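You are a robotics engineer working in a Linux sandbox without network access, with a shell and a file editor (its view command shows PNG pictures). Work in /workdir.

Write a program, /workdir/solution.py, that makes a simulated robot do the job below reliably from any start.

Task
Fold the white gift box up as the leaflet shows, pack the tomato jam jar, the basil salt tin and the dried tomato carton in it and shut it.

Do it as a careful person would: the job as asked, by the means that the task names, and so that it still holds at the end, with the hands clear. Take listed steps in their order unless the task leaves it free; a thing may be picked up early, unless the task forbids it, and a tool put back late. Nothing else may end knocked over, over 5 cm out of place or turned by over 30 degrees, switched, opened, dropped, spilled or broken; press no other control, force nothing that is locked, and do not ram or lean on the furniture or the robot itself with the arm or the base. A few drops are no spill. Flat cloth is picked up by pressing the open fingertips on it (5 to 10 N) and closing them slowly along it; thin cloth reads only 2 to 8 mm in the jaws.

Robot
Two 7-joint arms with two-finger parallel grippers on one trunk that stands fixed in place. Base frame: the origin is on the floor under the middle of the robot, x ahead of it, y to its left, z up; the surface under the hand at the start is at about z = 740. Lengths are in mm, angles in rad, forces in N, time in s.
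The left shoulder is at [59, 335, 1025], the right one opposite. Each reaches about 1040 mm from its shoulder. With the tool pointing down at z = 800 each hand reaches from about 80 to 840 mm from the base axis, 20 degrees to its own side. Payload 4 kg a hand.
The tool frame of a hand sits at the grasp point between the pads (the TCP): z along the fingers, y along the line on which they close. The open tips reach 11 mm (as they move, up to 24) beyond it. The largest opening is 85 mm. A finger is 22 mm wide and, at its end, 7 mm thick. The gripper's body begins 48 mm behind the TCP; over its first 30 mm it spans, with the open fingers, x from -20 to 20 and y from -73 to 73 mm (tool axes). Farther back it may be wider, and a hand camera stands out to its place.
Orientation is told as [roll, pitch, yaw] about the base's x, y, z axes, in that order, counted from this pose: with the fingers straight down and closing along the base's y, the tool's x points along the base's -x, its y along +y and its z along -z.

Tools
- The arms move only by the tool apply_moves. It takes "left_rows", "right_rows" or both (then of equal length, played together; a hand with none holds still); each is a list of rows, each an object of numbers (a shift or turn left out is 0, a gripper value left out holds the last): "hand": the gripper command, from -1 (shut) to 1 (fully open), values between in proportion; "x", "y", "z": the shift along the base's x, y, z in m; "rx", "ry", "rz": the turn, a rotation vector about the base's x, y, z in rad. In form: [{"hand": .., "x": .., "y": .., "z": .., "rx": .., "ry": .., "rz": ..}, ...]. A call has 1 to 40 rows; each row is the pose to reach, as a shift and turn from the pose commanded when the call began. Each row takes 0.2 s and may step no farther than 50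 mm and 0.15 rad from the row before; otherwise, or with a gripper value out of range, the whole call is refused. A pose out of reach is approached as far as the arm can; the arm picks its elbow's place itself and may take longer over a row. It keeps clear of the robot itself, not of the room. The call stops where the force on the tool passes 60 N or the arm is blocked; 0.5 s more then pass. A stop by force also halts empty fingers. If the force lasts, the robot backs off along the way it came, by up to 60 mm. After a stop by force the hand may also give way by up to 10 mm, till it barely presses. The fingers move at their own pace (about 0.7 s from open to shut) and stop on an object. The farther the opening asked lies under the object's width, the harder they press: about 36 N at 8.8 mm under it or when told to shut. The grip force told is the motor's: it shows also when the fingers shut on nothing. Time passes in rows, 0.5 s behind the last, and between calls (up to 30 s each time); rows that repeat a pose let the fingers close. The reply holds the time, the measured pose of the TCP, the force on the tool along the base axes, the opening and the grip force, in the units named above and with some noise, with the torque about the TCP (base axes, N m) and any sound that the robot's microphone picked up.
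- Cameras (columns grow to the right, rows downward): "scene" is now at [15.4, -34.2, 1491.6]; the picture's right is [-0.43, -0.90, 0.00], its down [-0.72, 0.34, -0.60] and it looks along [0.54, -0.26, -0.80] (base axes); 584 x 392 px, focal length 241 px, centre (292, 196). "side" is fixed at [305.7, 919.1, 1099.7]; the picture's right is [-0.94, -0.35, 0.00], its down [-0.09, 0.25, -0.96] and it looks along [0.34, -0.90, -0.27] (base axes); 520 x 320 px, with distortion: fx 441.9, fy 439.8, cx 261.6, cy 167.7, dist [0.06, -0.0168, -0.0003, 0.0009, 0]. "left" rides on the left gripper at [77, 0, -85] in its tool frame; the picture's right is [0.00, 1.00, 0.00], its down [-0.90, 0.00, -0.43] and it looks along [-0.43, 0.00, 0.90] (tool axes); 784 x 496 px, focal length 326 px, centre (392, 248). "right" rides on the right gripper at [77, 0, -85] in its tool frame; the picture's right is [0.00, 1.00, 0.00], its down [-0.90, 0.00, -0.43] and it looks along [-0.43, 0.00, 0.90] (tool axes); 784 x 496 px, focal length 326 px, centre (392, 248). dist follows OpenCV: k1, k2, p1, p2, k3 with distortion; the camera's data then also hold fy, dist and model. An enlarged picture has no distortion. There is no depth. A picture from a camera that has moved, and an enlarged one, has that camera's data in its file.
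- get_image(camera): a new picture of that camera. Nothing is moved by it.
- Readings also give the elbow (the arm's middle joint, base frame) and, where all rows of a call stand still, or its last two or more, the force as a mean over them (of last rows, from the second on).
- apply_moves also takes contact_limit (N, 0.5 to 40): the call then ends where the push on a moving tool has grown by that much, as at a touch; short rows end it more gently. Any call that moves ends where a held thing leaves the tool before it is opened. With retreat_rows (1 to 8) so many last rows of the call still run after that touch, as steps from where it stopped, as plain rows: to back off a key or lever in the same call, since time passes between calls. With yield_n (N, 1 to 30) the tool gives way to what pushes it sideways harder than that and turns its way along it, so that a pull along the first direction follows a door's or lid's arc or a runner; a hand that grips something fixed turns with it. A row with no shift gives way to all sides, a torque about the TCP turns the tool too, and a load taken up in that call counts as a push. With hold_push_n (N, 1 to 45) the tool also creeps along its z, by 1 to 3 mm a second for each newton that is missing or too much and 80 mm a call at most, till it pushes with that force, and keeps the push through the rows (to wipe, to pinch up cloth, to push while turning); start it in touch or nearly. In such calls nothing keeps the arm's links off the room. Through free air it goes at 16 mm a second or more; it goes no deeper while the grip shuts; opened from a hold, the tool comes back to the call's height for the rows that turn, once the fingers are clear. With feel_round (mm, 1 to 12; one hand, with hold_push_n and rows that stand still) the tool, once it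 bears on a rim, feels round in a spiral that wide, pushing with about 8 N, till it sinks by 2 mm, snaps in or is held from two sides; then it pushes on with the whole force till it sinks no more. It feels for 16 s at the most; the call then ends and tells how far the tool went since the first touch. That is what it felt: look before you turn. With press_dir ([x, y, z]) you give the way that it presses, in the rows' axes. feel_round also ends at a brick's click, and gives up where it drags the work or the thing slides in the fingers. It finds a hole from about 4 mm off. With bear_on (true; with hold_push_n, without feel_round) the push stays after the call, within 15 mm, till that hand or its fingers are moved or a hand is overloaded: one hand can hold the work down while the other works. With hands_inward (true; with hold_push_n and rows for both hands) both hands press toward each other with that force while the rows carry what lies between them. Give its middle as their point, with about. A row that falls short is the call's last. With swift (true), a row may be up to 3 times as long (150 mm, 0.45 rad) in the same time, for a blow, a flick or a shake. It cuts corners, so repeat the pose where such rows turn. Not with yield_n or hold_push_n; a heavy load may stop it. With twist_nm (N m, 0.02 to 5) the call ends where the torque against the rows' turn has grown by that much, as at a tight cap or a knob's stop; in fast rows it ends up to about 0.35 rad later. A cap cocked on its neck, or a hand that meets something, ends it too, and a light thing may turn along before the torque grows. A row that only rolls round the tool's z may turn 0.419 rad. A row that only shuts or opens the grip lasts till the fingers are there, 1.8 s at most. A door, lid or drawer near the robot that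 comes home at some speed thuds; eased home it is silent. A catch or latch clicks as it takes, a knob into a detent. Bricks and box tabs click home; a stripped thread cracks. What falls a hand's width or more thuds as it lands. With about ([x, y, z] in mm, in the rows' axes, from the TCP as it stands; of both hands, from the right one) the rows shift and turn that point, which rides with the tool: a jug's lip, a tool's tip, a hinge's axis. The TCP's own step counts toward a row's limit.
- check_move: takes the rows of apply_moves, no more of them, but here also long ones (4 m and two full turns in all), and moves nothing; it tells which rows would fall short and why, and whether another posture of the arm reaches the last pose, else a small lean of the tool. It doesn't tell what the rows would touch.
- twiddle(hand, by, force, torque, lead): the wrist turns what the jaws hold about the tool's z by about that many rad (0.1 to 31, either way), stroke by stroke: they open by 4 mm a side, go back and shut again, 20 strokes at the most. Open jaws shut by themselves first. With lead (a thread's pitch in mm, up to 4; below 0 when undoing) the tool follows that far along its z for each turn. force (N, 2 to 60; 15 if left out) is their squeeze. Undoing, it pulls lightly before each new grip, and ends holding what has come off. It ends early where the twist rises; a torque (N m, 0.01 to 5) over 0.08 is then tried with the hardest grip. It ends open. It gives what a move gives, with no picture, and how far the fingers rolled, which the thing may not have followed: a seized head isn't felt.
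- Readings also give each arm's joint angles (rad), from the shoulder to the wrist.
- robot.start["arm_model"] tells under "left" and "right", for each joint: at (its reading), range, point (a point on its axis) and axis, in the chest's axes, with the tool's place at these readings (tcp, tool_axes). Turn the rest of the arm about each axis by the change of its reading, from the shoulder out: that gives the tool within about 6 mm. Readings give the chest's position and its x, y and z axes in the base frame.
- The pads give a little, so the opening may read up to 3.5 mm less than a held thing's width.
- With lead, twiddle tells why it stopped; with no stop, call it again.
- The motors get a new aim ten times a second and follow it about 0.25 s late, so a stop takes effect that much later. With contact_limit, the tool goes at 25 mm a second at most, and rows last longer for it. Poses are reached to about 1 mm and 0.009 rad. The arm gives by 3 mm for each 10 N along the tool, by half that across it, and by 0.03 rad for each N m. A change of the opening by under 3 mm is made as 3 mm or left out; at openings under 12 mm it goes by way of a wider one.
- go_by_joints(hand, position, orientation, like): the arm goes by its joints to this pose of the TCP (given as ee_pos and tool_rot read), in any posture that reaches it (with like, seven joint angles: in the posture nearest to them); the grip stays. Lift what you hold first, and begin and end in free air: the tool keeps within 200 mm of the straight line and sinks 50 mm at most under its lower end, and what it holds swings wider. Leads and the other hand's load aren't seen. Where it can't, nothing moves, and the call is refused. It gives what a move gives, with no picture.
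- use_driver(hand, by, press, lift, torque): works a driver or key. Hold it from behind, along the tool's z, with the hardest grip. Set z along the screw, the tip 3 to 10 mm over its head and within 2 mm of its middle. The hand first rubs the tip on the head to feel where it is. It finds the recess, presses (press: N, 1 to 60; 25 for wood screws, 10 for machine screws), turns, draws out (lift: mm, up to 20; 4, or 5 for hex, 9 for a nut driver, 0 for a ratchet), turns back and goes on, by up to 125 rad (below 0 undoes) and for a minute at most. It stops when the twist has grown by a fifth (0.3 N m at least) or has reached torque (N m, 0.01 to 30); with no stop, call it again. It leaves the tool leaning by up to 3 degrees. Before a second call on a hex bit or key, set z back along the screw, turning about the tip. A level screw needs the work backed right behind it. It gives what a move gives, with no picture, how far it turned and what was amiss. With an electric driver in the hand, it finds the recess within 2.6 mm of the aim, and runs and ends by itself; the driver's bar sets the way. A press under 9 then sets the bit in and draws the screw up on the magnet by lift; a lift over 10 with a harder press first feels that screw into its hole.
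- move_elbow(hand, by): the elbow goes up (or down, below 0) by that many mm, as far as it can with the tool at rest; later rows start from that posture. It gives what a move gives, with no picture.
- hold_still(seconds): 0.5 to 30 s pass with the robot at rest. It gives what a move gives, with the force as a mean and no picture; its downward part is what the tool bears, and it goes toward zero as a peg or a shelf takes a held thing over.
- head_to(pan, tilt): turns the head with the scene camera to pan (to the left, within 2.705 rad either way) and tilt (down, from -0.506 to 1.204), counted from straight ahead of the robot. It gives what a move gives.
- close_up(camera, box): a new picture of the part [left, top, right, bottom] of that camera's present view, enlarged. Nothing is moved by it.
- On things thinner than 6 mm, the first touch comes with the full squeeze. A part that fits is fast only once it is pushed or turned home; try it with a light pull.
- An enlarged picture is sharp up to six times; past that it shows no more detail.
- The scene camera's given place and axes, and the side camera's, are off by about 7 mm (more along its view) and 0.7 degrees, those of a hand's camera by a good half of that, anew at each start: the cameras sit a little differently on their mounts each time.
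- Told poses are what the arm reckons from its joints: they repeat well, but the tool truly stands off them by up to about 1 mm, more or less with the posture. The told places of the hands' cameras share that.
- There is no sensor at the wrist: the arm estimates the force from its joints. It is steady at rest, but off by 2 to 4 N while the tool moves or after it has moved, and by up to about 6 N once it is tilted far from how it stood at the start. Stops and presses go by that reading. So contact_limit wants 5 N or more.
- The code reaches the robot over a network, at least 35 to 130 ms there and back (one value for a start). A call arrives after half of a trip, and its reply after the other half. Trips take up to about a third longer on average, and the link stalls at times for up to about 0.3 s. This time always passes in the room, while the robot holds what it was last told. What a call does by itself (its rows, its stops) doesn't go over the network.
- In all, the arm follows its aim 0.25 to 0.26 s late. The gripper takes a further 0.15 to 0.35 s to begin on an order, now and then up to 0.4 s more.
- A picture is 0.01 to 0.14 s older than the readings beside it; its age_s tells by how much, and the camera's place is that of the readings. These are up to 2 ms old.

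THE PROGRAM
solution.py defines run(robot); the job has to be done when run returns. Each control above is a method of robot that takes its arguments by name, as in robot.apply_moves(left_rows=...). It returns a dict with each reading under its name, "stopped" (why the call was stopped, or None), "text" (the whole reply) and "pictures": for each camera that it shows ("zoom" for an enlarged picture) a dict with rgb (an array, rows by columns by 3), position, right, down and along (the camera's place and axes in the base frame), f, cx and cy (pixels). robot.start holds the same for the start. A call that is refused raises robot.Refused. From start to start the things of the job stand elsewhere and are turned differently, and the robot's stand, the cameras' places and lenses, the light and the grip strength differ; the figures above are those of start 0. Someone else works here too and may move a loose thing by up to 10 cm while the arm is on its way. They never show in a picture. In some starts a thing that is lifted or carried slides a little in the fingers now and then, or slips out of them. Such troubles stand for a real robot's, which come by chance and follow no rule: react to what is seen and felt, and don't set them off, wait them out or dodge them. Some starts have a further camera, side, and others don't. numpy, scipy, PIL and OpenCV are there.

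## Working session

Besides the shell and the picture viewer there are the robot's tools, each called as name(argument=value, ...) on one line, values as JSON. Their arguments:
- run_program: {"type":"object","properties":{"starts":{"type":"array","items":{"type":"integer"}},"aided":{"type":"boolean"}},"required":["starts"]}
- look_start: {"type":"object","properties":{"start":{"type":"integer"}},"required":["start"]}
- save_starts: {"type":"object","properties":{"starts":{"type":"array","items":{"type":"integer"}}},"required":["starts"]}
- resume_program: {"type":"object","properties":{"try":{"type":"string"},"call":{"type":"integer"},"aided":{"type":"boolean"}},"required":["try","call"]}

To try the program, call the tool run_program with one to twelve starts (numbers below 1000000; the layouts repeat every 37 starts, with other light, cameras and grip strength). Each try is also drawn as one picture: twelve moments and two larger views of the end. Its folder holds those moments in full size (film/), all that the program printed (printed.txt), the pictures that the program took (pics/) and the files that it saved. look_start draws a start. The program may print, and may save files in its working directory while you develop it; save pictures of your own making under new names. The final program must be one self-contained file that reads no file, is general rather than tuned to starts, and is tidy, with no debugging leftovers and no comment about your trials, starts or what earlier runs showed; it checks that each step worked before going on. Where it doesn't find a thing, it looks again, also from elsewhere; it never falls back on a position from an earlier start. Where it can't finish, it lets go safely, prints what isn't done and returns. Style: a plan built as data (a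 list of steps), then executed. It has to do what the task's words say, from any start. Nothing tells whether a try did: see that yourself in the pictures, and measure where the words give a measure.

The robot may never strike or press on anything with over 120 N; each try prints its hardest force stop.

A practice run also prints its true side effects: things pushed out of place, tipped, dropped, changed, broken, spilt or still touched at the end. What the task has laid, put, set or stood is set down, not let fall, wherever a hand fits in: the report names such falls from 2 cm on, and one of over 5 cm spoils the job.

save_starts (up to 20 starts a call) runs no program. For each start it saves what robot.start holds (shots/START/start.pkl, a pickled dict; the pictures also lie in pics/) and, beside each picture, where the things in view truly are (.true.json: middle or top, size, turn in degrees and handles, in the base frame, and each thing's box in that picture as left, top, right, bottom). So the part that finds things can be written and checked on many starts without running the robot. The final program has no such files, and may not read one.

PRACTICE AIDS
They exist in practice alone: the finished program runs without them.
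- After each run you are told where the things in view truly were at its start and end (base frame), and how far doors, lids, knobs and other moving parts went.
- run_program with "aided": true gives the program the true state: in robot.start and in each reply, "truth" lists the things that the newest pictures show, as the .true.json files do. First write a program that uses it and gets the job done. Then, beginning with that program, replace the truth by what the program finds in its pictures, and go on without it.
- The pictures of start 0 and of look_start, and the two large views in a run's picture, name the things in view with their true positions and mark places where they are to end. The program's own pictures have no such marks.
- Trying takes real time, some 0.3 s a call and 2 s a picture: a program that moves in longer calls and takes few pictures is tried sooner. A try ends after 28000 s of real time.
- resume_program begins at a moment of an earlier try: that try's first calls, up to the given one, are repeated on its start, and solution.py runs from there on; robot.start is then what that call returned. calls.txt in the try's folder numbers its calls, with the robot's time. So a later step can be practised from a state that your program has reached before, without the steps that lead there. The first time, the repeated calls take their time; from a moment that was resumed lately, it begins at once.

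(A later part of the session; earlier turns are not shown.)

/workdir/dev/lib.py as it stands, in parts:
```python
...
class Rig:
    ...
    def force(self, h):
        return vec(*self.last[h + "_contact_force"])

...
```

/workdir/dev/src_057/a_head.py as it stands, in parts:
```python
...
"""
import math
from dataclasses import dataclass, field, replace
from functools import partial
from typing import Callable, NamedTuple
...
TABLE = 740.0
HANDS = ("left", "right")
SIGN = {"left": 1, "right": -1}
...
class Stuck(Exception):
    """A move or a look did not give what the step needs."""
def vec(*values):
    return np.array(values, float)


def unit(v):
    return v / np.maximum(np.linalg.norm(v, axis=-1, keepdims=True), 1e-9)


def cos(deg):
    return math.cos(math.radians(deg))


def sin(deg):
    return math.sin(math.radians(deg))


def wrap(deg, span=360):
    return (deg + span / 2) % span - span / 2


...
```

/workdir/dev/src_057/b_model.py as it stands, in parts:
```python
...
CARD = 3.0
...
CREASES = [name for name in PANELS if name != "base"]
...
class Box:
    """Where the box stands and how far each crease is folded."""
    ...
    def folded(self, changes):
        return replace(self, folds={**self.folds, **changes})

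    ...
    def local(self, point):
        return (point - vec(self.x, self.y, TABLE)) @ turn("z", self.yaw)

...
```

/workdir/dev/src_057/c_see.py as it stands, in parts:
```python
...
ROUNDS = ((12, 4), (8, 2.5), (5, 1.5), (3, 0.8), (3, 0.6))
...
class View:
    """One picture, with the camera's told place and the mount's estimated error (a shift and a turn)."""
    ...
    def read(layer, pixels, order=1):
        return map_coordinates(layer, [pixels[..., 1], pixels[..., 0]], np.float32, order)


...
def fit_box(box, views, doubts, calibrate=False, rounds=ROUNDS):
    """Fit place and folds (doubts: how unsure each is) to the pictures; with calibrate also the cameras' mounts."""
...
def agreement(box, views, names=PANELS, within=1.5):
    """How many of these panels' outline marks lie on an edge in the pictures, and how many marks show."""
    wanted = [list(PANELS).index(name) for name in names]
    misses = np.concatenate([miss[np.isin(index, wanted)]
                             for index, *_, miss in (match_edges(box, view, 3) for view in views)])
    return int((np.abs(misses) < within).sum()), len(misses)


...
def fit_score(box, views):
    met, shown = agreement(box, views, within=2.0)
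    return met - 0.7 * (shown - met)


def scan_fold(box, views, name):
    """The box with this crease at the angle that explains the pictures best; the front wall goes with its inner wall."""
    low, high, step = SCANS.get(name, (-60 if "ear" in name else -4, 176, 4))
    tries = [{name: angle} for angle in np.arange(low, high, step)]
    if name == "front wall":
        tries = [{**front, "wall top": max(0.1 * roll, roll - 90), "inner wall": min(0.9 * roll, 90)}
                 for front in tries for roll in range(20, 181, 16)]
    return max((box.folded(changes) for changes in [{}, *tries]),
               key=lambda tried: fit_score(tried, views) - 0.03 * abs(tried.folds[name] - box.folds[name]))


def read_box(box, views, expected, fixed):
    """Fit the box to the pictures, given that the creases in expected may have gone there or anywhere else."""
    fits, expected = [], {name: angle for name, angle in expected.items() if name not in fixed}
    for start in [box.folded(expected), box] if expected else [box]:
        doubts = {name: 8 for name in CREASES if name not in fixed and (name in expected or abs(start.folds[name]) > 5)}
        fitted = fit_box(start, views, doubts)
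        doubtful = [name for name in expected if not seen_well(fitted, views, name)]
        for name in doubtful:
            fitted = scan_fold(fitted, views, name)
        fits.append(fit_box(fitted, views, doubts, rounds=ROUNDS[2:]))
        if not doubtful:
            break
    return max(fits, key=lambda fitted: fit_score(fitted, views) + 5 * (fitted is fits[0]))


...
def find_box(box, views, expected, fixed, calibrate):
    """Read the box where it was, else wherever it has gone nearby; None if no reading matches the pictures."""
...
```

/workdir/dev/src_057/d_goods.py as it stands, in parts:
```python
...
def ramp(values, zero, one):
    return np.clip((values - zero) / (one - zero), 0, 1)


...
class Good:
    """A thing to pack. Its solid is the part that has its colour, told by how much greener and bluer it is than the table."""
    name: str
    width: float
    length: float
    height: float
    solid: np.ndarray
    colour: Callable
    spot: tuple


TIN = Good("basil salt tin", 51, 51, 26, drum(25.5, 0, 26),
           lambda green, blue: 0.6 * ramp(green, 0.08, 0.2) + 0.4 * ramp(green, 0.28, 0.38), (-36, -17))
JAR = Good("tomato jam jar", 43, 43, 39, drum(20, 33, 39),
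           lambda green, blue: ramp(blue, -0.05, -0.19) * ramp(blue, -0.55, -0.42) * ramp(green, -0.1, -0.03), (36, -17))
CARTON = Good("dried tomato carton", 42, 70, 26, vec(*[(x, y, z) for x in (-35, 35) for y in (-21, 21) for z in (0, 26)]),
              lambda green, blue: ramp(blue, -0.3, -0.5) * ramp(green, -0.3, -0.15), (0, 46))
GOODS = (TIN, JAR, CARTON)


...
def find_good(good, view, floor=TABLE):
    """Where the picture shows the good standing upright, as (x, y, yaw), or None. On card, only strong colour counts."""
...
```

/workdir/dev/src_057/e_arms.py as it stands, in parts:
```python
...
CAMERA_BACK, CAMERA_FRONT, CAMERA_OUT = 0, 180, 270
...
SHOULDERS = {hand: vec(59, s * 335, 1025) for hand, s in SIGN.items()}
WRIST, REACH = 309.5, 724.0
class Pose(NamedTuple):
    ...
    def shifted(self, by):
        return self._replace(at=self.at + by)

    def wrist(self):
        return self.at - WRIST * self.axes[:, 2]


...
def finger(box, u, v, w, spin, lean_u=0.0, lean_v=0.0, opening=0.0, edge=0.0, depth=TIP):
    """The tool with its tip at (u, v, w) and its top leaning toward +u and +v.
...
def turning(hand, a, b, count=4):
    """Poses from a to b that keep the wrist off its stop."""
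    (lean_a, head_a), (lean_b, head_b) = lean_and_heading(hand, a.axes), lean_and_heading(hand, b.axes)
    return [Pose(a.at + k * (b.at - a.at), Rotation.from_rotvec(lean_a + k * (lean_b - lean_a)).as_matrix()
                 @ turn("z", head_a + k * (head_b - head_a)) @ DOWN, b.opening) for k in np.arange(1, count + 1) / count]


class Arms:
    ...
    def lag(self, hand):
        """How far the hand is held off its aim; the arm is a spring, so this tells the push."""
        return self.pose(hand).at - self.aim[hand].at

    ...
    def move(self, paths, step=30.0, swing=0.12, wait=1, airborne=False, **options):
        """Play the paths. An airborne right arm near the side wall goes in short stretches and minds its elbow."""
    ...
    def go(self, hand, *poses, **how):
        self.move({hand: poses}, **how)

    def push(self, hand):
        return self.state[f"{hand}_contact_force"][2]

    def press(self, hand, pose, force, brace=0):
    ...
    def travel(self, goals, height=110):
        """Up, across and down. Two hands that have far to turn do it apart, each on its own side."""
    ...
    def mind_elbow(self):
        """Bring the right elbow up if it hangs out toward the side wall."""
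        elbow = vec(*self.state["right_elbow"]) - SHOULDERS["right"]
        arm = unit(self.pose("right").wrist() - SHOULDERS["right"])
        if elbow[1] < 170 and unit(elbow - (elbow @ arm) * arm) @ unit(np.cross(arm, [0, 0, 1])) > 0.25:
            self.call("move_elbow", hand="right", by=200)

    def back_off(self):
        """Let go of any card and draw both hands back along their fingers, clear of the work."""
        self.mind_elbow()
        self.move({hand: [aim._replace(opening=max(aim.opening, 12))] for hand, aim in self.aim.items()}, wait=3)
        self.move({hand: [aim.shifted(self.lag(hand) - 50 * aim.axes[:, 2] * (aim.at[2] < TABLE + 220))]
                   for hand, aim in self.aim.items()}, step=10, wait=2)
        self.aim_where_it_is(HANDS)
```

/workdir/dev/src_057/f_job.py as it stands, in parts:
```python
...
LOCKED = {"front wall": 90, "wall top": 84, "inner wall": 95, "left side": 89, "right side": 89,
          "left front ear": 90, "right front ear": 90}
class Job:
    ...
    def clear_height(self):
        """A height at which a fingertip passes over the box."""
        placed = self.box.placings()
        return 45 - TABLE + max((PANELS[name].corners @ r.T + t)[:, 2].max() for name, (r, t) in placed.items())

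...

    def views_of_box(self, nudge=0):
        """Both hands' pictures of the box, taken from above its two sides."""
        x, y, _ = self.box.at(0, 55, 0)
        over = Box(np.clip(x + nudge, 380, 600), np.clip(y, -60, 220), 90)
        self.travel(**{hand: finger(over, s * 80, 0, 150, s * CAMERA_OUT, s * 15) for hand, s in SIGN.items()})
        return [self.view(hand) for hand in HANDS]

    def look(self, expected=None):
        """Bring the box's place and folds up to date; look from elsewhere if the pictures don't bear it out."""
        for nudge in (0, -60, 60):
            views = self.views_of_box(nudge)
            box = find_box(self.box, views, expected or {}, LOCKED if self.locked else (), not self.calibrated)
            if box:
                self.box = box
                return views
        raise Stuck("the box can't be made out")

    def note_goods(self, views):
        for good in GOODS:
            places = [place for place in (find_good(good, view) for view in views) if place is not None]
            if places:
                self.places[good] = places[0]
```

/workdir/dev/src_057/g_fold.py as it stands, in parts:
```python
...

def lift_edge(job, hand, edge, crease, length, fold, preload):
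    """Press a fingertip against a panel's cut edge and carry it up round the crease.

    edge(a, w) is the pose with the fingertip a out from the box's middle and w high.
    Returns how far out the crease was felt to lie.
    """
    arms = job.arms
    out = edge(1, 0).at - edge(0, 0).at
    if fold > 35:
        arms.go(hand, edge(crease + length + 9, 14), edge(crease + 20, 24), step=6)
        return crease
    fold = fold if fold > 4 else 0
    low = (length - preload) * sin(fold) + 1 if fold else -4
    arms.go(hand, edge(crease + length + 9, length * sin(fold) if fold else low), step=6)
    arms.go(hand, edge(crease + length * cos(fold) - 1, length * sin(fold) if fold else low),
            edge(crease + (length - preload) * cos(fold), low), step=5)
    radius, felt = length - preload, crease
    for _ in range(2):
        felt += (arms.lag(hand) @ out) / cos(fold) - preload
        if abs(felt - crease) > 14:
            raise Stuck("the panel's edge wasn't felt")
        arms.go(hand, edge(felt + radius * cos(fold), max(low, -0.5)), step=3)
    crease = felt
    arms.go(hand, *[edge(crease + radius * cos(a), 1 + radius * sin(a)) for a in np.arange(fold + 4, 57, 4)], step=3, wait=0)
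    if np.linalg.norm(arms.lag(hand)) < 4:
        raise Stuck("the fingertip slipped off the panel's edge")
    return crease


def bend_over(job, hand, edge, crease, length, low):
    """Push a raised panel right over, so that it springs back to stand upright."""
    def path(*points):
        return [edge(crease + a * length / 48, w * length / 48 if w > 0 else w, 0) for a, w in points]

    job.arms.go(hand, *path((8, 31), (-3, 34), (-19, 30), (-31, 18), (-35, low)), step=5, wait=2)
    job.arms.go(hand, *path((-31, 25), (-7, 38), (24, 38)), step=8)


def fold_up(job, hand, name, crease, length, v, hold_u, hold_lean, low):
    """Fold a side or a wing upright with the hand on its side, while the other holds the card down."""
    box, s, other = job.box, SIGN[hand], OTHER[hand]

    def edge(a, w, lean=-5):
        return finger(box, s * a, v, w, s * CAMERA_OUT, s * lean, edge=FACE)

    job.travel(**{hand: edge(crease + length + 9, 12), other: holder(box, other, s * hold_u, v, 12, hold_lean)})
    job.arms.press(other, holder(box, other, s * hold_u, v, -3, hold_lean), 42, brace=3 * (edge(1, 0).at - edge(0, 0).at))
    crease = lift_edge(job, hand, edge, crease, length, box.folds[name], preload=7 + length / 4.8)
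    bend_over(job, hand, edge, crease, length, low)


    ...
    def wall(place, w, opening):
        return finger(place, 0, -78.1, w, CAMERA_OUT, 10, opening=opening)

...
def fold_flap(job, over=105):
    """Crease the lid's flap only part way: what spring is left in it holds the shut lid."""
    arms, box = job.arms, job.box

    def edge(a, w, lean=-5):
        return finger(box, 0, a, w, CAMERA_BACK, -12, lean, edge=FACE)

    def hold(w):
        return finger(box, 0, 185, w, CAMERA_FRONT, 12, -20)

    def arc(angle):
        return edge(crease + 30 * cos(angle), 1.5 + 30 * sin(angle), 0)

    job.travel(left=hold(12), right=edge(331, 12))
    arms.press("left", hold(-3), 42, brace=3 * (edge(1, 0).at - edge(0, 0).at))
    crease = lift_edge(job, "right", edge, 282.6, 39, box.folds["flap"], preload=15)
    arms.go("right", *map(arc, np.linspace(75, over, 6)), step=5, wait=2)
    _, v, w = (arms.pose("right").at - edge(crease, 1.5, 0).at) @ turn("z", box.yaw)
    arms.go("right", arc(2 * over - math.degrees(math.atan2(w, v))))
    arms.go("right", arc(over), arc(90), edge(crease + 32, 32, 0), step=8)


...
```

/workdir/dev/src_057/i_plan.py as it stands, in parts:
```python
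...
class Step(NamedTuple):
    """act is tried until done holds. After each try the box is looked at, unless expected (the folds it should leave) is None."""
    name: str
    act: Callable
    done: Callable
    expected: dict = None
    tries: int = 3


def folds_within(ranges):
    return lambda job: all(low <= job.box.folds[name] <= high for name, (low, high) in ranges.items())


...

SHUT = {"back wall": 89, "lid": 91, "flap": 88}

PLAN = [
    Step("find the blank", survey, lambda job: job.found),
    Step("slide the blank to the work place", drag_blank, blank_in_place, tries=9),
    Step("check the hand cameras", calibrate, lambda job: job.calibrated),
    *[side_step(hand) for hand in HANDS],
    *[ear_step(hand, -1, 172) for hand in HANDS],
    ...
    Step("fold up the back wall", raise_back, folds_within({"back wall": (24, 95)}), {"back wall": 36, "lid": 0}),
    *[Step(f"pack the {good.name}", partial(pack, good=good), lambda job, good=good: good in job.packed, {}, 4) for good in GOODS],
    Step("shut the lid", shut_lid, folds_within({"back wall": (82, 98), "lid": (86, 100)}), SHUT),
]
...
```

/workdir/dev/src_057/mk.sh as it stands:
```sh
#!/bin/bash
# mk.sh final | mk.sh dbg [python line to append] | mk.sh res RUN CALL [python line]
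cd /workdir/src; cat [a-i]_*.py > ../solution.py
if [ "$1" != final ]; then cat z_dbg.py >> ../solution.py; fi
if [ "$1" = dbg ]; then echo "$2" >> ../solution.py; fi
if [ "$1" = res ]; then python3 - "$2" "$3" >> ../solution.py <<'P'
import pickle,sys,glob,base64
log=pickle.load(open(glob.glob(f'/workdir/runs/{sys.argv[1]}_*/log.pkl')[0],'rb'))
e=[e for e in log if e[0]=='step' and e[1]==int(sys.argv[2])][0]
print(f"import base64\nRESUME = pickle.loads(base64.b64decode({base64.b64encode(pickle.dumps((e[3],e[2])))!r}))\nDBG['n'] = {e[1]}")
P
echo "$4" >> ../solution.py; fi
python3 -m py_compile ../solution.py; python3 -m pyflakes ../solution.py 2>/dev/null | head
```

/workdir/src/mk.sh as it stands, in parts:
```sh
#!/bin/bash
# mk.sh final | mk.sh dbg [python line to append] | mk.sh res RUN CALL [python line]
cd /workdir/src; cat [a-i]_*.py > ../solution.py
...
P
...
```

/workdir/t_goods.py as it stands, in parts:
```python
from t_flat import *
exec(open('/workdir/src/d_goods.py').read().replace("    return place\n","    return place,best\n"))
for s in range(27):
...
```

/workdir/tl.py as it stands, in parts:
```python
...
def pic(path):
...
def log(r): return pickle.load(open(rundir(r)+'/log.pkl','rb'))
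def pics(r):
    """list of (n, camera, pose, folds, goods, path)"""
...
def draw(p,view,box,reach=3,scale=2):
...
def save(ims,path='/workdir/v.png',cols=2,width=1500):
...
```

View /workdir/v.png

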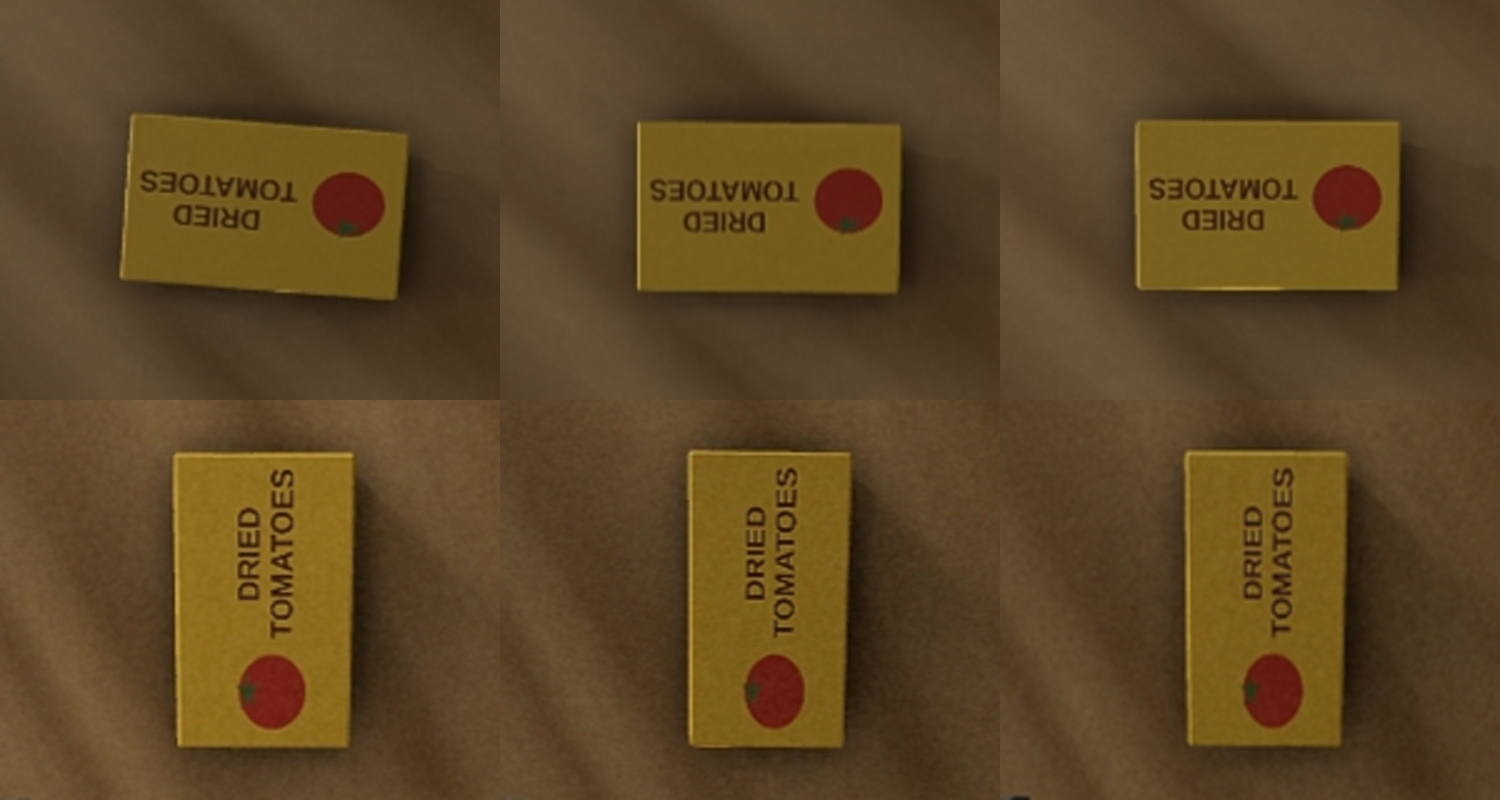

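```bash
cd /workdir/src
python3 - <<'E'
import re
def sub(f,a,b):
    s=open(f).read(); assert s.count(a)==1,(f,a,s.count(a)); open(f,'w').write(s.replace(a,b))
# goods
sub('d_goods.py','''    """A thing to pack. Its solid is the part that has its colour, told by how much greener and bluer it is than the table."""''',
'''    """A thing to pack, with its spot in the box.

    Its solid is the part that has its colour, told by how much greener and bluer it is than the table.
    The jaws are first asked to go squeeze mm under its width, and have to hold it with force N.
    """''')
sub('d_goods.py','''    spot: tuple

''','''    spot: tuple
    squeeze: float
    force: float

''')
sub('d_goods.py','''ramp(green, 0.28, 0.38), (-36, -17))''','''ramp(green, 0.28, 0.38),
           spot=(-36, -17), squeeze=3.5, force=8)''')
sub('d_goods.py','''ramp(green, -0.1, -0.03), (36, -17))''','''ramp(green, -0.1, -0.03),
           spot=(36, -17), squeeze=5, force=8)''')
sub('d_goods.py','''ramp(green, -0.3, -0.15), (0, 46))
GOODS = (TIN, JAR, CARTON)''','''ramp(green, -0.3, -0.15),
              spot=(0, 46), squeeze=1.2, force=0.7)
GOODS = (JAR, TIN, CARTON)''')
# arms
sub('a_head.py','''import math
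''','''import math
from contextlib import suppress
''')
sub('e_arms.py','''        if elbow[1] < 170 and unit(elbow - (elbow @ arm) * arm) @ unit(np.cross(arm, [0, 0, 1])) > 0.25:''',
'''        outward = unit(elbow - (elbow @ arm) * arm) @ unit(np.cross(arm, [0, 0, 1]))
        if elbow[1] < 170 and outward > (0.25 if elbow[1] > -20 else 0.12):''')
s=open('e_arms.py').read()
s=s[:s.index('    def back_off(self):')]+'''    def back_off(self):
        """Ease off, let go of anything pinched and draw both hands back along their fingers, clear of the work."""
        def eased(hand):
            return self.pose(hand)._replace(opening=self.aim[hand].opening)

        def opened(hand):
            pinching = self.pose(hand).opening > 1.5
            return self.aim[hand]._replace(opening=min(85, self.pose(hand).opening + 12)) if pinching else self.aim[hand]

        def drawn_back(hand):
            aim = self.aim[hand]
            return aim.shifted(-50 * aim.axes[:, 2] * (aim.at[2] < TABLE + 220))

        with suppress(Stuck):
            self.mind_elbow()
        for stage in (eased, opened, drawn_back):
            with suppress(Stuck):
                self.move({hand: [stage(hand)] for hand in HANDS}, step=10, wait=2)
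'''
open('e_arms.py','w').write(s)
sub('e_arms.py','''    def push(self, hand):
        return self.state[f"{hand}_contact_force"][2]
''','''    def force(self, hand):
        return vec(*self.state[f"{hand}_contact_force"])

    def push(self, hand):
        return self.force(hand)[2]
''')
# job
sub('f_job.py','''            views = self.views_of_box(nudge)
            box =''','''            try:
                views = self.views_of_box(nudge)
            except Stuck:
                self.arms.back_off()
                continue
            box =''')
sub('f_job.py','''    def note_goods(self, views):
        for good in GOODS:
            places = [place for place in (find_good(good, view) for view in views) if place is not None]
            if places:
                self.places[good] = places[0]
''','''    def note_goods(self, views):
        for good in GOODS:
            places = [place for place in (find_good(good, view) for view in views) if place is not None]
            if places:
                self.places[good] = places[0]

    def in_box_axes(self, place):
        return self.box.local(vec(*place[:2], TABLE))[:2]

    def floor(self, place):
        """How high above the table a good stands at this place: on the tray's bottom or on the table itself."""
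        return CARD if np.abs(self.in_box_axes(place)).max() < 84 else 0

    def sight(self, good, camera):
        """Where a new picture shows the good, in the tray or outside it, or None."""
        view = self.view(camera)
        for floor in (CARD, 0):
            place = find_good(good, view, TABLE + floor)
            if place is not None and self.floor(place) == floor:
                return place
''')
# see
sub('c_see.py','''        fitted = fit_box(start, views, doubts)
        doubtful''','''        fitted = max((fit_box(start, views, doubts, rounds=rounds) for rounds in (ROUNDS, ROUNDS[3:])),
                     key=partial(fit_score, views=views))
        doubtful''')
# fold
s=open('g_fold.py').read()
a=s.index('def lift_edge('); b=s.index('def bend_over(')
s=s[:a]+'''def lift_edge(job, hand, edge, crease, length, fold, force):
    """Press a fingertip against a panel's cut edge with about this force and carry it up round the crease.

    edge(a, w) is the pose with the fingertip a out from the box's middle and w high. The arm is the
    spring that keeps up the force. Returns how far out the crease was felt to lie.
    """
    arms = job.arms
    if fold > 35:
        arms.go(hand, edge(crease + length + 9, 14), edge(crease + 20, 24), step=6)
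        return crease
    fold = fold if fold > 4 else 0
    out, light = edge(cos(fold), sin(fold)).at - edge(0, 0).at, 7 + length / 4.8
    level = length * sin(fold) if fold else -4

    def arc(angle, preload):
        return edge(felt + (length - preload) * cos(angle), 1 + (length - preload) * sin(angle) if angle else -0.5)

    felt = crease
    arms.go(hand, edge(crease + length + 9, level), step=6)
    idle = arms.force(hand)
    arms.go(hand, edge(crease + length * cos(fold) - 1, level), arc(fold, light).shifted(vec(0, 0, 0 if fold else -3.5)), step=5)
    stiffness = (arms.force(hand) - idle) @ out / max(arms.lag(hand) @ out, 1)
    aimed, firm = light, float(np.clip(force / max(stiffness, 1), light - 2, light + 5))
    for angle in (0, 0, 6, 12, 18):
        felt += (arms.lag(hand) @ out - aimed) / cos(fold)
        if abs(felt - crease) > 14:
            raise Stuck("the fingertip isn't on the panel's edge")
        aimed = firm
        arms.go(hand, arc(fold + angle, firm), step=3, wait=0)
    arms.go(hand, *[arc(a, np.interp(a, (32, 56), (firm, min(firm, light)))) for a in np.arange(fold + 22, 59, 4)], step=3, wait=0)
    return felt


'''+s[b:]
open('g_fold.py','w').write(s)
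sub('g_fold.py','box.folds[name], preload=7 + length / 4.8)','box.folds[name], force=27)')
sub('g_fold.py','box.folds["flap"], preload=15)','box.folds["flap"], force=22)')
sub('g_fold.py','''42, brace=3 * (edge(1, 0).at - edge(0, 0).at))
    crease = lift_edge(job, hand''','''42, brace=4 * (edge(1, 0).at - edge(0, 0).at))
    crease = lift_edge(job, hand''')
E
cat > h_pack.py <<'E'


# ---------------------------------------------------------------- steps: packing

SHOULDER = SHOULDERS["right"]
STEEPEST_IN_BOX = 30
OVER_GOODS, OVER_WALL = 46, 66


class Grip(NamedTuple):
    """How the right hand takes a good: leaning back from the direction yaw, with the fingers closing across it."""
    good: Good
    yaw: float
    lean: float
    width: float
    spread: float

    def pose(self, x, y, yaw, lift):
        """The hand with the good's foot at (x, y), lift above the table, and the fingers spread wider than the good."""
        tip = max(5 + 11 * sin(self.lean), self.good.height - 22)
        return finger(Box(x, y, yaw), 0, 0, tip + lift, CAMERA_OUT, -self.lean, opening=min(85, self.width + self.spread), depth=22)

    def at(self, place, lift, back=0):
        pose = self.pose(*place[:2], self.yaw, lift)
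        return pose.shifted(-back * pose.axes[:, 2])

    def fits_box(self):
        return self.width == self.good.width and self.lean <= STEEPEST_IN_BOX


def choose_grip(job, good, place):
    """The most upright grip that the arm reaches, with the open fingers clear of the other goods and the arm of the wall."""
    away = math.degrees(math.atan2(place[1] - SHOULDER[1], place[0] - SHOULDER[0]))
    oblong, spread = good.length > good.width, 24
    if job.floor(place):
        ways, spread = [(job.box.yaw + oblong * wrap(place[2] - job.box.yaw, 180), good.width)], 12
    elif oblong:
        ways = [(wrap(place[2] + 90 * k), (good.width, good.length)[k % 2]) for k in range(4)]
    else:
        ways = [(away + off, good.width) for off in range(-80, 81, 20)]

    def cost(grip):
        pose = grip.at(place, 0)
        if abs(grip.yaw) > 115 + 25 * (grip.yaw > 0) or np.linalg.norm(grip.at(place, OVER_WALL).wrist() - SHOULDER) > REACH - 8:
            return math.inf
        fingers = [pose.at[:2] + s * (pose.opening / 2 + 6) * pose.axes[:2, 1] for s in (1, -1)]
        gap = min([np.linalg.norm(f - there[:2]) - other.length / 2 - 14 for other, there in job.places.items()
                   if other is not good for f in fingers] + [15])
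        walled = max(0, SHOULDER[1] + 60 - grip.at(place, 0, 100).wrist()[1])
        return grip.lean + 0.05 * abs(grip.yaw - away - 20) - 4 * gap + 0.01 * walled ** 2 + 100 * (not grip.fits_box())

    grip = min((Grip(good, yaw, lean, width, spread) for yaw, width in ways for lean in range(15, 61, 3)), key=cost)
    if cost(grip) == math.inf:
        raise Stuck(f"the {good.name} is out of reach")
    return grip


def hunt(job, good):
    """Look for a good that isn't where it was: with the head, and with the hands from several places."""
    for x, y, yaw in ((480, -160, 0), (700, -160, 10), (job.box.x, job.box.y, 90), (420, 40, 40), (680, 60, 40)):
        job.arms.travel({"right": finger(Box(x, y, yaw), 0, 0, 190, CAMERA_OUT, -25, opening=60)}, job.clear_height())
        for camera in ("right", "scene", "left"):
            place = job.sight(good, camera)
            if place is not None:
                return place
    raise Stuck(f"the {good.name} is nowhere to be seen")


def holds(job, grip, part=0.4):
    return job.arms.state["right_gripper_force"] > part * grip.good.force and job.arms.pose("right").opening > grip.width - 8


def pick(job, good):
    """Hover over the good until the picture shows it right under the fingers, then take it no harder than it needs."""
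    arms = job.arms
    place = job.places.pop(good, None)
    for _ in range(5):
        if place is None:
            place = hunt(job, good)
        grip = choose_grip(job, good, place)
        near_box = max(arms.aim["right"].at[1], place[1]) > job.box.y - 150
        arms.travel({"right": grip.at(place, 0, 100)}, job.clear_height() if near_box else 70)
        before, place = place, job.sight(good, "right")
        if place is not None and np.linalg.norm((place - before)[:2]) < 20:
            break
    else:
        raise Stuck(f"the {good.name} doesn't stay in view")
    job.places[good], floor = place, job.floor(place)
    grip = grip._replace(yaw=grip.yaw + (wrap(place[2] - grip.yaw, 90) if good.length > good.width else 0))
    arms.go("right", grip.at(place, floor, 52), step=25, wait=0)
    arms.go("right", grip.at(place, floor), step=5, contact_limit=8)
    for squeeze in np.arange(good.squeeze, good.squeeze + 4, good.squeeze / 2):
        arms.go("right", grip._replace(spread=4).at(place, floor), wait=2)
        grip = grip._replace(spread=-squeeze)
        arms.go("right", grip.at(place, floor), wait=3)
        if holds(job, grip, 1):
            return grip, place
    raise Stuck(f"the {good.name} isn't between the fingers")


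def set_down(job, grip, place):
    arms, floor = job.arms, job.floor(place)
    arms.go("right", grip.at(place, floor + 14), step=12, wait=0)
    arms.go("right", grip.at(place, floor), step=4)
    opened = grip._replace(spread=9)
    arms.go("right", opened.at(place, floor), wait=3)
    arms.go("right", opened.at(place, floor, 50), opened.at(place, floor + 55, 50), step=20)


def carry(job, grip, place, way):
    """Carry the held good through the way's (x, y, yaw, lift) and set it down under the last.

    If the arm is held up, the good goes back to where it stood; if it slips out, it is sought under the hand.
    """
    arms = job.arms
    poses = [grip.at(place, way[0][3])]
    for point in way:
        poses += turning("right", poses[-1], grip.pose(*point))
    try:
        arms.go("right", poses[0], step=15, wait=0)
        arms.go("right", *poses, step=25, airborne=True)
        if not holds(job, grip):
            raise Stuck(f"the {grip.good.name} has slipped out")
    except Stuck:
        if holds(job, grip):
            arms.mind_elbow()
            arms.go("right", *turning("right", arms.aim["right"], grip.at(place, OVER_WALL)), step=15, airborne=True)
            set_down(job, grip, place)
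        else:
            job.places[grip.good] = vec(*arms.pose("right").at[:2], place[2])
        raise
    x, y, yaw, _ = way[-1]
    job.places[grip.good] = vec(x, y, yaw + 90 * (grip.width != grip.good.width))
    set_down(job, grip._replace(yaw=yaw), way[-1])


def free_spot(job, good):
    """A place on the table within easy reach, clear of the other goods and the tray."""
    others = [place[:2] for other, place in job.places.items() if other is not good] + [vec(job.box.x, job.box.y - 60)]
    spots = [vec(x, y) for x in (520, 600, 680) for y in (-170, -100, -30)]
    return max(spots, key=lambda spot: min(min(np.linalg.norm(spot - other), 130) for other in others) + spot[0] / 100)


def pack(job, good):
    """Take the good to its spot, straight in over the right side. One that can't be taken so is first set down nearer."""
    box = job.box

    def over(u, lift):
        return (*box.at(u, good.spot[1], 0)[:2], box.yaw, lift)

    job.travel(left=finger(box, 250, 20, 170, CAMERA_OUT, 15))
    grip, place = pick(job, good)
    if not grip.fits_box() and not job.floor(place):
        carry(job, grip, place, [(*free_spot(job, good), 0, OVER_GOODS)])
        grip, place = pick(job, good)
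    approach = [over(-190, OVER_GOODS), over(-145, OVER_WALL), over(good.spot[0], OVER_WALL)]
    carry(job, grip, place, [over(good.spot[0], 14)] if job.floor(place) else approach)
    place = job.sight(good, "right")
    if place is not None:
        job.places[good] = place
        if np.linalg.norm(job.in_box_axes(place) - good.spot) < 12:
            job.packed[good] = job.places.pop(good)
E
python3 - <<'E'
def sub(f,a,b):
    s=open(f).read(); assert s.count(a)==1,(f,a,s.count(a)); open(f,'w').write(s.replace(a,b))
sub('i_plan.py','tries: int = 3','tries: int = 4')
sub('i_plan.py','good in job.packed, {}, 4)','good in job.packed, {}, 6)')
sub('i_plan.py','''    Step("shut the lid", shut_lid, folds_within({"back wall": (82, 98), "lid": (86, 100)}), SHUT),''','''    Step("shut the lid", shut_lid, lid_is_shut, {"back wall": 88, "lid": 92, "flap": 88}),''')
sub('i_plan.py','''SHUT = {"back wall": 89, "lid": 91, "flap": 88}
''','''def lid_is_shut(job):
    return job.box.folds["back wall"] > 82 and job.box.folds["back wall"] + job.box.folds["lid"] > 177

''')
E
./mk.sh dbg 'OVERRIDE=False'; cd ..; cat t2.py
```

```text
from tl import *
AB={"left side":"LS","right side":"RS","left front ear":"LFE","right front ear":"RFE","left back ear":"LBE","right back ear":"RBE","front wall":"FW","wall top":"WT","inner wall":"IW","back wall":"BW","lid":"LID","flap":"FL","left wing":"LW","right wing":"RW"}
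def looks(r):
    L,P=pics(r); P=P[-len(L):]; by={e[1]:(e,p) for e,p in zip(L,P)}
    for e in log(r):
        if e[0]=='look' and e[1] in by and e[1]-1 in by:
            yield e,[View(by[n][0][2],pic(by[n][1]),e[4][by[n][0][2]].copy()) for n in (e[1]-1,e[1])],by[e[1]][0]
def report(r,e,views,t,expected=None,fixed=()):
    t0=time.time(); b=find_box(Box(*e[2]),views,(e[3] or {}) if expected is None else expected,fixed,1.5 if e[1]>33 else 3)
    print(r,e[1],'err %.1f %.1f %.1f'%(b.x-t[3][0],b.y-t[3][1],wrap(b.yaw-t[3][2])),agreement(b,views),' '.join(f"{AB[n]}:{b.folds[n]:.0f}!{t[4][n]:.0f}" for n in CREASES if abs(b.folds[n]-t[4][n])>5),f'{time.time()-t0:.1f}s')
    return b
if __name__=='__main__':
  for r in (50,51,52):
    for e,views,t in looks(r):
        if e[3] and 'front wall' in e[3]: report(r,e,views,t,{'front wall':45})
        elif e[3] and 'inner wall' in e[3]: report(r,e,views,t,{'inner wall':32})
        elif r==50: report(r,e,views,t)
```

```bash
cd /workdir; cat > t2.py <<'E'
from tl import *
from multiprocessing import Pool
cv2.setNumThreads(1)
AB={"left side":"LS","right side":"RS","left front ear":"LFE","right front ear":"RFE","left back ear":"LBE","right back ear":"RBE","front wall":"FW","wall top":"WT","inner wall":"IW","back wall":"BW","lid":"LID","flap":"FL","left wing":"LW","right wing":"RW"}
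def looks(r):
    L,P=pics(r); P=P[-len(L):]; by={e[1]:(e,p) for e,p in zip(L,P)}
    for e in log(r):
        if e[0]=='look' and e[1] in by and e[1]-1 in by:
            yield e,(lambda e=e:[View(by[n][0][2],pic(by[n][1]),e[4][by[n][0][2]].copy()) for n in (e[1]-1,e[1])]),by[e[1]][0]
def one(r):
    out=[]
    for e,views,t in looks(r):
        if e[1]<45: continue
        views=views(); ex=e[3] or {}
        if 'flap' in ex and 'lid' in ex: ex=PLAN[-1].expected
        b=find_box(Box(*e[2]),views,ex,LOCKED if e[2][3]['wall top']==84 else (),False)
        if b is None: out.append(f'{e[1]} NONE'); continue
        bad=' '.join(f"{AB[n]}:{b.folds[n]:.0f}!{t[4][n]:.0f}" for n in CREASES if abs(b.folds[n]-t[4][n])>(9 if n=='flap' else 5))
        err=np.array([b.x-t[3][0],b.y-t[3][1],wrap(b.yaw-t[3][2])])
        if bad or (abs(err)>(2.5,2.5,1.3)).any() or t[4]['lid']>60: out.append(f"{e[1]} err {np.round(err,1)} {bad}"+(f" sum {b.folds['back wall']+b.folds['lid']:.1f} true {t[4]['back wall']+t[4]['lid']:.1f}" if t[4]['lid']>60 else ''))
    return r,out
if __name__=='__main__':
    rs=[(int(d.split('/')[-1][:3]),int(d.split('start')[1])) for a in sys.argv[1:] for d in sorted(glob.glob(f'/workdir/runs/{a}*'))]
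    with Pool(4) as p:
        for r,out in p.imap(one,rs): print(r,' | '.join(out))
E
nproc; time OMP_NUM_THREADS=1 OPENBLAS_NUM_THREADS=1 python3 t2.py 057
```

```text
2
(57, 1) 102 err [0.2 0.6 0.2] IW:35!29 | 281 err [-1.2  0.6 -0.5] FL:64!55 | 307 err [-1.1  0.7 -0.6] FL:65!55 | 325 err [ 0.2  0.6 -0.5] LID:87!93 LW:106!93 RW:105!93 sum 174.7 true 180.6
(57, 10) 299 err [-1.1  0.4  0. ] LID:85!92 LW:108!92 RW:108!93 sum 174.6 true 180.7 | 317 err [-2.4  0.4  0.1] FL:48!86 LW:109!92 RW:103!92 sum 179.5 true 180.7 | 335 err [-2.4  0.1  0.1] LW:116!92 RW:122!92 sum 179.0 true 180.8
(57, 13) 113 err [0.1 0.1 0.3] WT:84!89 | 120 err [0.1 0.6 0.4] WT:84!89 | 127 err [-0.3  0.6  0.5] WT:84!89
(57, 16) 186 err [-0.8 -0.4 -0.3] FL:132!52 | 198 err [-0.9 -0.3 -0.2] FL:132!58 | 331 err [-0.2  0.4 -0.7] LID:85!93 LW:105!93 RW:109!93 sum 174.5 true 180.8 | 349 err [ 0.4  0.5 -0.8] LID:86!93 LW:103!92 RW:116!93 sum 174.1 true 180.9
(57, 21) 306 err [0.5 0.4 0.3] LID:87!92 LW:101!93 sum 174.2 true 180.5
(57, 25) 
(57, 3) 296 err [-0.3  0.3 -0.5] LID:85!92 LW:111!93 RW:111!92 sum 174.4 true 180.4 | 314 err [ 0.3  0.2 -0.5] LID:86!93 LW:110!93 RW:113!92 sum 174.1 true 180.6
(57, 7) 345 err [-0.8 -0.2 -0.5] LID:85!91 LW:98!92 RW:101!93 sum 175.1 true 180.2 | 363 err [-0.2 -0.3  0.5] LID:86!92 RW:106!93 sum 174.3 true 180.1
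real	1m42.855s
user	3m11.055s
sys	0m1.176s
```

```bash
cd /workdir; grep -A3 "crease the flap" runs/057_start16/steps.txt; grep -A28 "== crease the flap" runs/057_start16/moves.txt | grep -E "look|bend|fold_flap" | cut -c1-200; cat > t3.py <<'E'
from t2 import *
r=(57,3)
for e,views,t in looks(r):
    if e[1]==296: break
views=views(); box=Box(*e[2]); ex=PLAN[-1].expected
def show(tag,b): print(tag, np.round([b.x,b.y,b.yaw],1), {AB[n]:round(b.folds[n]) for n in CREASES if n not in LOCKED}, agreement(b,views,within=2.0), round(fit_score(b,views)), {AB.get(n,n):agreement(b,views,[n]) for n in ('lid','flap','left wing','right wing','back wall')})
start=box.folded(ex); show('start',start)
doubts={name: 8 for name in CREASES if name not in LOCKED}
for rounds in (ROUNDS,ROUNDS[2:],ROUNDS[3:]): show('fit',fit_box(start,views,doubts,rounds=rounds))
f=fit_box(start,views,{}); show('rigid',f)
for lid in (70,76,80,83,86,88,90,92,94): show(lid,f.folded({'lid':lid}))
show('truth',Box(*t[3][:3],t[4]))
E
python3 t3.py
```

```text
210 t=498 crease the flap x3  look 670,174,89.6 FL=63 err -0.6,-0.0,-0.4 ag430/500
222 t=518 ring the tray near x1  look 547,171,89.7  err -1.3,-0.4,-0.3 ag439/500
237 t=572 d up the back wall x1  look 549,171,89.1 BW=37 LID=-3 err -0.4,-0.3,-0.9 FL:65!59 ag355/380
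262 t=616 the basil salt tin x1  look 549,171,89.0  err -0.4,-0.4,-1.0 FL:65!59 ag352/377
172 t=397.2 fold_flap:933 L[-0.1,185.4,12.0] e0.5 f[0,1,-2] R[0.2,342.4,13.0] e0.4 f[0,0,-1] elb-128 box672,174,90,0
180 t=411.7 fold_flap:936 L[-0.6,181.2,6.0] e21.3 f[3,1,36] R[1.8,284.3,40.8] e10.4 f[-2,3,14] elb-139 box676,173,90,0 FL=98
181 t=412.7 fold_flap:938 L[-0.7,181.2,6.0] e21.3 f[3,1,36] R[1.5,282.8,40.5] e10.4 f[-1,3,14] elb-139 box676,173,90,0 FL=100
182 t=414.8 fold_flap:939 L[-0.7,181.2,6.0] e21.3 f[3,1,37] R[-0.1,326.3,32.2] e1.2 f[0,1,-2] elb-127 box676,173,90,0 FL=52
  look 672,174,89.7 FL=132 err -0.8,-0.4,-0.3 FL:132!52 ag401/433
188 t=438.5 fold_flap:933 L[0.4,185.9,12.3] e1.0 f[2,3,-2] R[-0.2,342.4,12.7] e0.5 f[1,1,-1] elb-127 box673,174,90,0
192 t=446.2 fold_flap:936 L[0.4,185.6,6.1] e23.8 f[7,9,44] R[0.0,288.1,31.4] e2.3 f[0,6,0] elb-136 box673,174,90,0 FL=102
193 t=447.2 fold_flap:938 L[0.4,185.6,6.1] e23.8 f[7,9,44] R[0.0,285.5,31.0] e2.1 f[0,6,0] elb-136 box673,174,90,0 FL=107
194 t=450.0 fold_flap:939 L[0.3,185.5,6.1] e23.8 f[7,9,44] R[0.1,326.4,31.4] e0.9 f[-1,0,-1] elb-129 box673,174,90,0 FL=58
  look 671,174,89.8 FL=132 err -0.9,-0.3,-0.2 FL:132!58 ag382/432
200 t=474.4 fold_flap:933 L[-0.7,185.6,11.9] e1.0 f[-1,2,-2] R[0.3,342.9,12.8] e0.9 f[1,2,-1] elb-129 box672,174,90,0
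204 t=482.9 fold_flap:936 L[-0.2,185.6,6.0] e22.1 f[5,8,42] R[0.0,287.1,30.6] e1.2 f[0,4,0] elb-138 box672,174,90,0 FL=104
205 t=483.9 fold_flap:938 L[-0.2,185.6,6.0] e22.1 f[5,9,42] R[0.0,286.3,30.4] e1.5 f[0,4,0] elb-138 box672,174,90,0 FL=106
start [548.1 170.5  89.3] {'BW': 88, 'LID': 92, 'FL': 88, 'LBE': 90, 'LW': 93, 'RBE': 90, 'RW': 93} (151, 283) 59 {'LID': (0, 40), 'FL': (0, 0), 'LW': (0, 2), 'RW': (0, 3), 'BW': (0, 12)}
fit [550.7 170.3  89.5] {'BW': 89, 'LID': 85, 'FL': 88, 'LBE': 90, 'LW': 98, 'RBE': 90, 'RW': 99} (254, 270) 243 {'LID': (38, 39), 'FL': (49, 57), 'LW': (1, 4), 'RW': (0, 4), 'BW': (0, 2)}
fit [550.4 170.2  89.6] {'BW': 89, 'LID': 85, 'FL': 88, 'LBE': 90, 'LW': 94, 'RBE': 90, 'RW': 98} (251, 266) 240 {'LID': (38, 39), 'FL': (49, 57), 'LW': (1, 2), 'RW': (0, 4), 'BW': (0, 0)}
fit [550.7 170.3  89.7] {'BW': 89, 'LID': 85, 'FL': 88, 'LBE': 90, 'LW': 94, 'RBE': 90, 'RW': 100} (252, 269) 240 {'LID': (38, 39), 'FL': (50, 57), 'LW': (1, 2), 'RW': (0, 5), 'BW': (0, 2)}
rigid [551.3 170.2  89.4] {'BW': 88, 'LID': 92, 'FL': 88, 'LBE': 90, 'LW': 93, 'RBE': 90, 'RW': 93} (257, 281) 240 {'LID': (39, 40), 'FL': (0, 0), 'LW': (1, 2), 'RW': (0, 3), 'BW': (2, 10)}
70 [551.3 170.2  89.4] {'BW': 88, 'LID': 70, 'FL': 88, 'LBE': 90, 'LW': 93, 'RBE': 90, 'RW': 93} (215, 275) 173 {'LID': (39, 40), 'FL': (0, 39), 'LW': (4, 8), 'RW': (1, 8), 'BW': (2, 10)}
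76 [551.3 170.2  89.4] {'BW': 88, 'LID': 76, 'FL': 88, 'LBE': 90, 'LW': 93, 'RBE': 90, 'RW': 93} (210, 278) 162 {'LID': (39, 40), 'FL': (0, 46), 'LW': (0, 7), 'RW': (0, 7), 'BW': (2, 10)}
80 [551.3 170.2  89.4] {'BW': 88, 'LID': 80, 'FL': 88, 'LBE': 90, 'LW': 93, 'RBE': 90, 'RW': 93} (206, 272) 160 {'LID': (39, 40), 'FL': (0, 50), 'LW': (0, 3), 'RW': (0, 3), 'BW': (2, 10)}
83 [551.3 170.2  89.4] {'BW': 88, 'LID': 83, 'FL': 88, 'LBE': 90, 'LW': 93, 'RBE': 90, 'RW': 93} (207, 274) 160 {'LID': (39, 40), 'FL': (0, 53), 'LW': (1, 2), 'RW': (0, 3), 'BW': (2, 10)}
86 [551.3 170.2  89.4] {'BW': 88, 'LID': 86, 'FL': 88, 'LBE': 90, 'LW': 93, 'RBE': 90, 'RW': 93} (256, 275) 243 {'LID': (39, 40), 'FL': (49, 57), 'LW': (1, 2), 'RW': (0, 2), 'BW': (2, 10)}
88 [551.3 170.2  89.4] {'BW': 88, 'LID': 88, 'FL': 88, 'LBE': 90, 'LW': 93, 'RBE': 90, 'RW': 93} (257, 280) 241 {'LID': (39, 40), 'FL': (0, 0), 'LW': (1, 2), 'RW': (0, 2), 'BW': (2, 10)}
90 [551.3 170.2  89.4] {'BW': 88, 'LID': 90, 'FL': 88, 'LBE': 90, 'LW': 93, 'RBE': 90, 'RW': 93} (258, 282) 241 {'LID': (39, 40), 'FL': (0, 0), 'LW': (1, 3), 'RW': (0, 3), 'BW': (2, 10)}
92 [551.3 170.2  89.4] {'BW': 88, 'LID': 92, 'FL': 88, 'LBE': 90, 'LW': 93, 'RBE': 90, 'RW': 93} (257, 281) 240 {'LID': (39, 40), 'FL': (0, 0), 'LW': (1, 2), 'RW': (0, 3), 'BW': (2, 10)}
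94 [551.3 170.2  89.4] {'BW': 88, 'LID': 94, 'FL': 88, 'LBE': 90, 'LW': 93, 'RBE': 90, 'RW': 93} (271, 330) 230 {'LID': (39, 40), 'FL': (0, 0), 'LW': (11, 27), 'RW': (0, 27), 'BW': (2, 10)}
truth [551. 170.  90.] {'BW': 88, 'LID': 92, 'FL': 87, 'LBE': 90, 'LW': 93, 'RBE': 90, 'RW': 92} (298, 326) 278 {'LID': (36, 39), 'FL': (0, 0), 'LW': (17, 26), 'RW': (8, 23), 'BW': (2, 10)}
```

```bash
cd /workdir; cat > t3.py <<'E'
from t2 import *
r=(57,16)
L,P=pics(r); by={e[1]:p for e,p in zip(L,P)}
for e,views,t in looks(r):
    if e[1]==186: break
views=views(); box=Box(*e[2]); b=fit_box(box.folded({'flap':52}),views,{})
for a in (0,20,40,46,52,58,64,80,100,132): print(a,agreement(b.folded({'flap':a}),views,['flap']),round(fit_score(b.folded({'flap':a}),views)))
save([draw(pic(by[n]),v,b) for n,v in zip((185,186),views)])
E
python3 t3.py
```

```text
0 (1, 84) 329
20 (3, 84) 333
40 (15, 84) 360
46 (19, 84) 368
52 (25, 84) 373
58 (26, 84) 375
64 (20, 84) 372
80 (2, 80) 339
100 (0, 72) 335
132 (0, 0) 386
```

View /workdir/v.png

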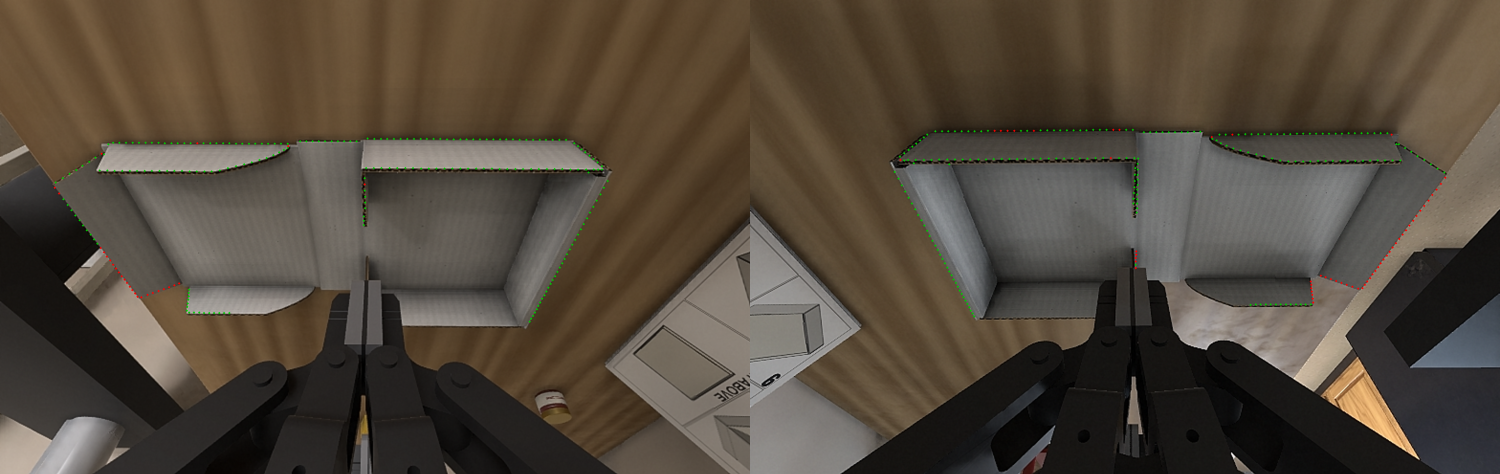

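```bash
cd /workdir/src; python3 - <<'E'
def sub(f,a,b):
    s=open(f).read(); assert s.count(a)==1,(f,a,s.count(a)); open(f,'w').write(s.replace(a,b))
sub('c_see.py','(-60 if "ear" in name else -4, 176, 4)','(-60 if "ear" in name else -4, 106, 4)')
sub('c_see.py','''        fitted = max((fit_box(start, views, doubts, rounds=rounds) for rounds in (ROUNDS, ROUNDS[3:])),
                     key=partial(fit_score, views=views))
''','''        fitted = fit_box(start, views, doubts)
''')
sub('f_job.py','''    def views_of_box(self, nudge=0):
        """Both hands' pictures of the box, taken from above its two sides."""
        x, y, _ = self.box.at(0, 55, 0)
        over = Box(np.clip(x + nudge, 380, 600), np.clip(y, -60, 220), 90)
        self.travel(**{hand: finger(over, s * 80, 0, 150, s * CAMERA_OUT, s * 15) for hand, s in SIGN.items()})
''','''    def views_of_box(self, nudge=0, aslant=False):
        """Both hands' pictures of the box from above its two sides; aslant, they show a lid's height better."""
        v, w, lean = (0, 170, 40) if aslant else (55, 150, 15)
        x, y, _ = self.box.at(0, v, 0)
        over = Box(np.clip(x + nudge, 380, 600), np.clip(y, -60, 220), 90)
        self.travel(**{hand: finger(over, s * 80, 0, w, s * CAMERA_OUT, s * lean) for hand, s in SIGN.items()})
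''')
sub('f_job.py','''        for nudge in (0, -60, 60):
            try:
                views = self.views_of_box(nudge)''','''        expected = expected or {}
        for nudge in (0, -60, 60):
            try:
                views = self.views_of_box(nudge, aslant=expected.get("lid", 0) > 45)''')
sub('f_job.py','find_box(self.box, views, expected or {}, ','find_box(self.box, views, expected, ')
E
./mk.sh dbg 'OVERRIDE=False'
```

```text
(no output)
```

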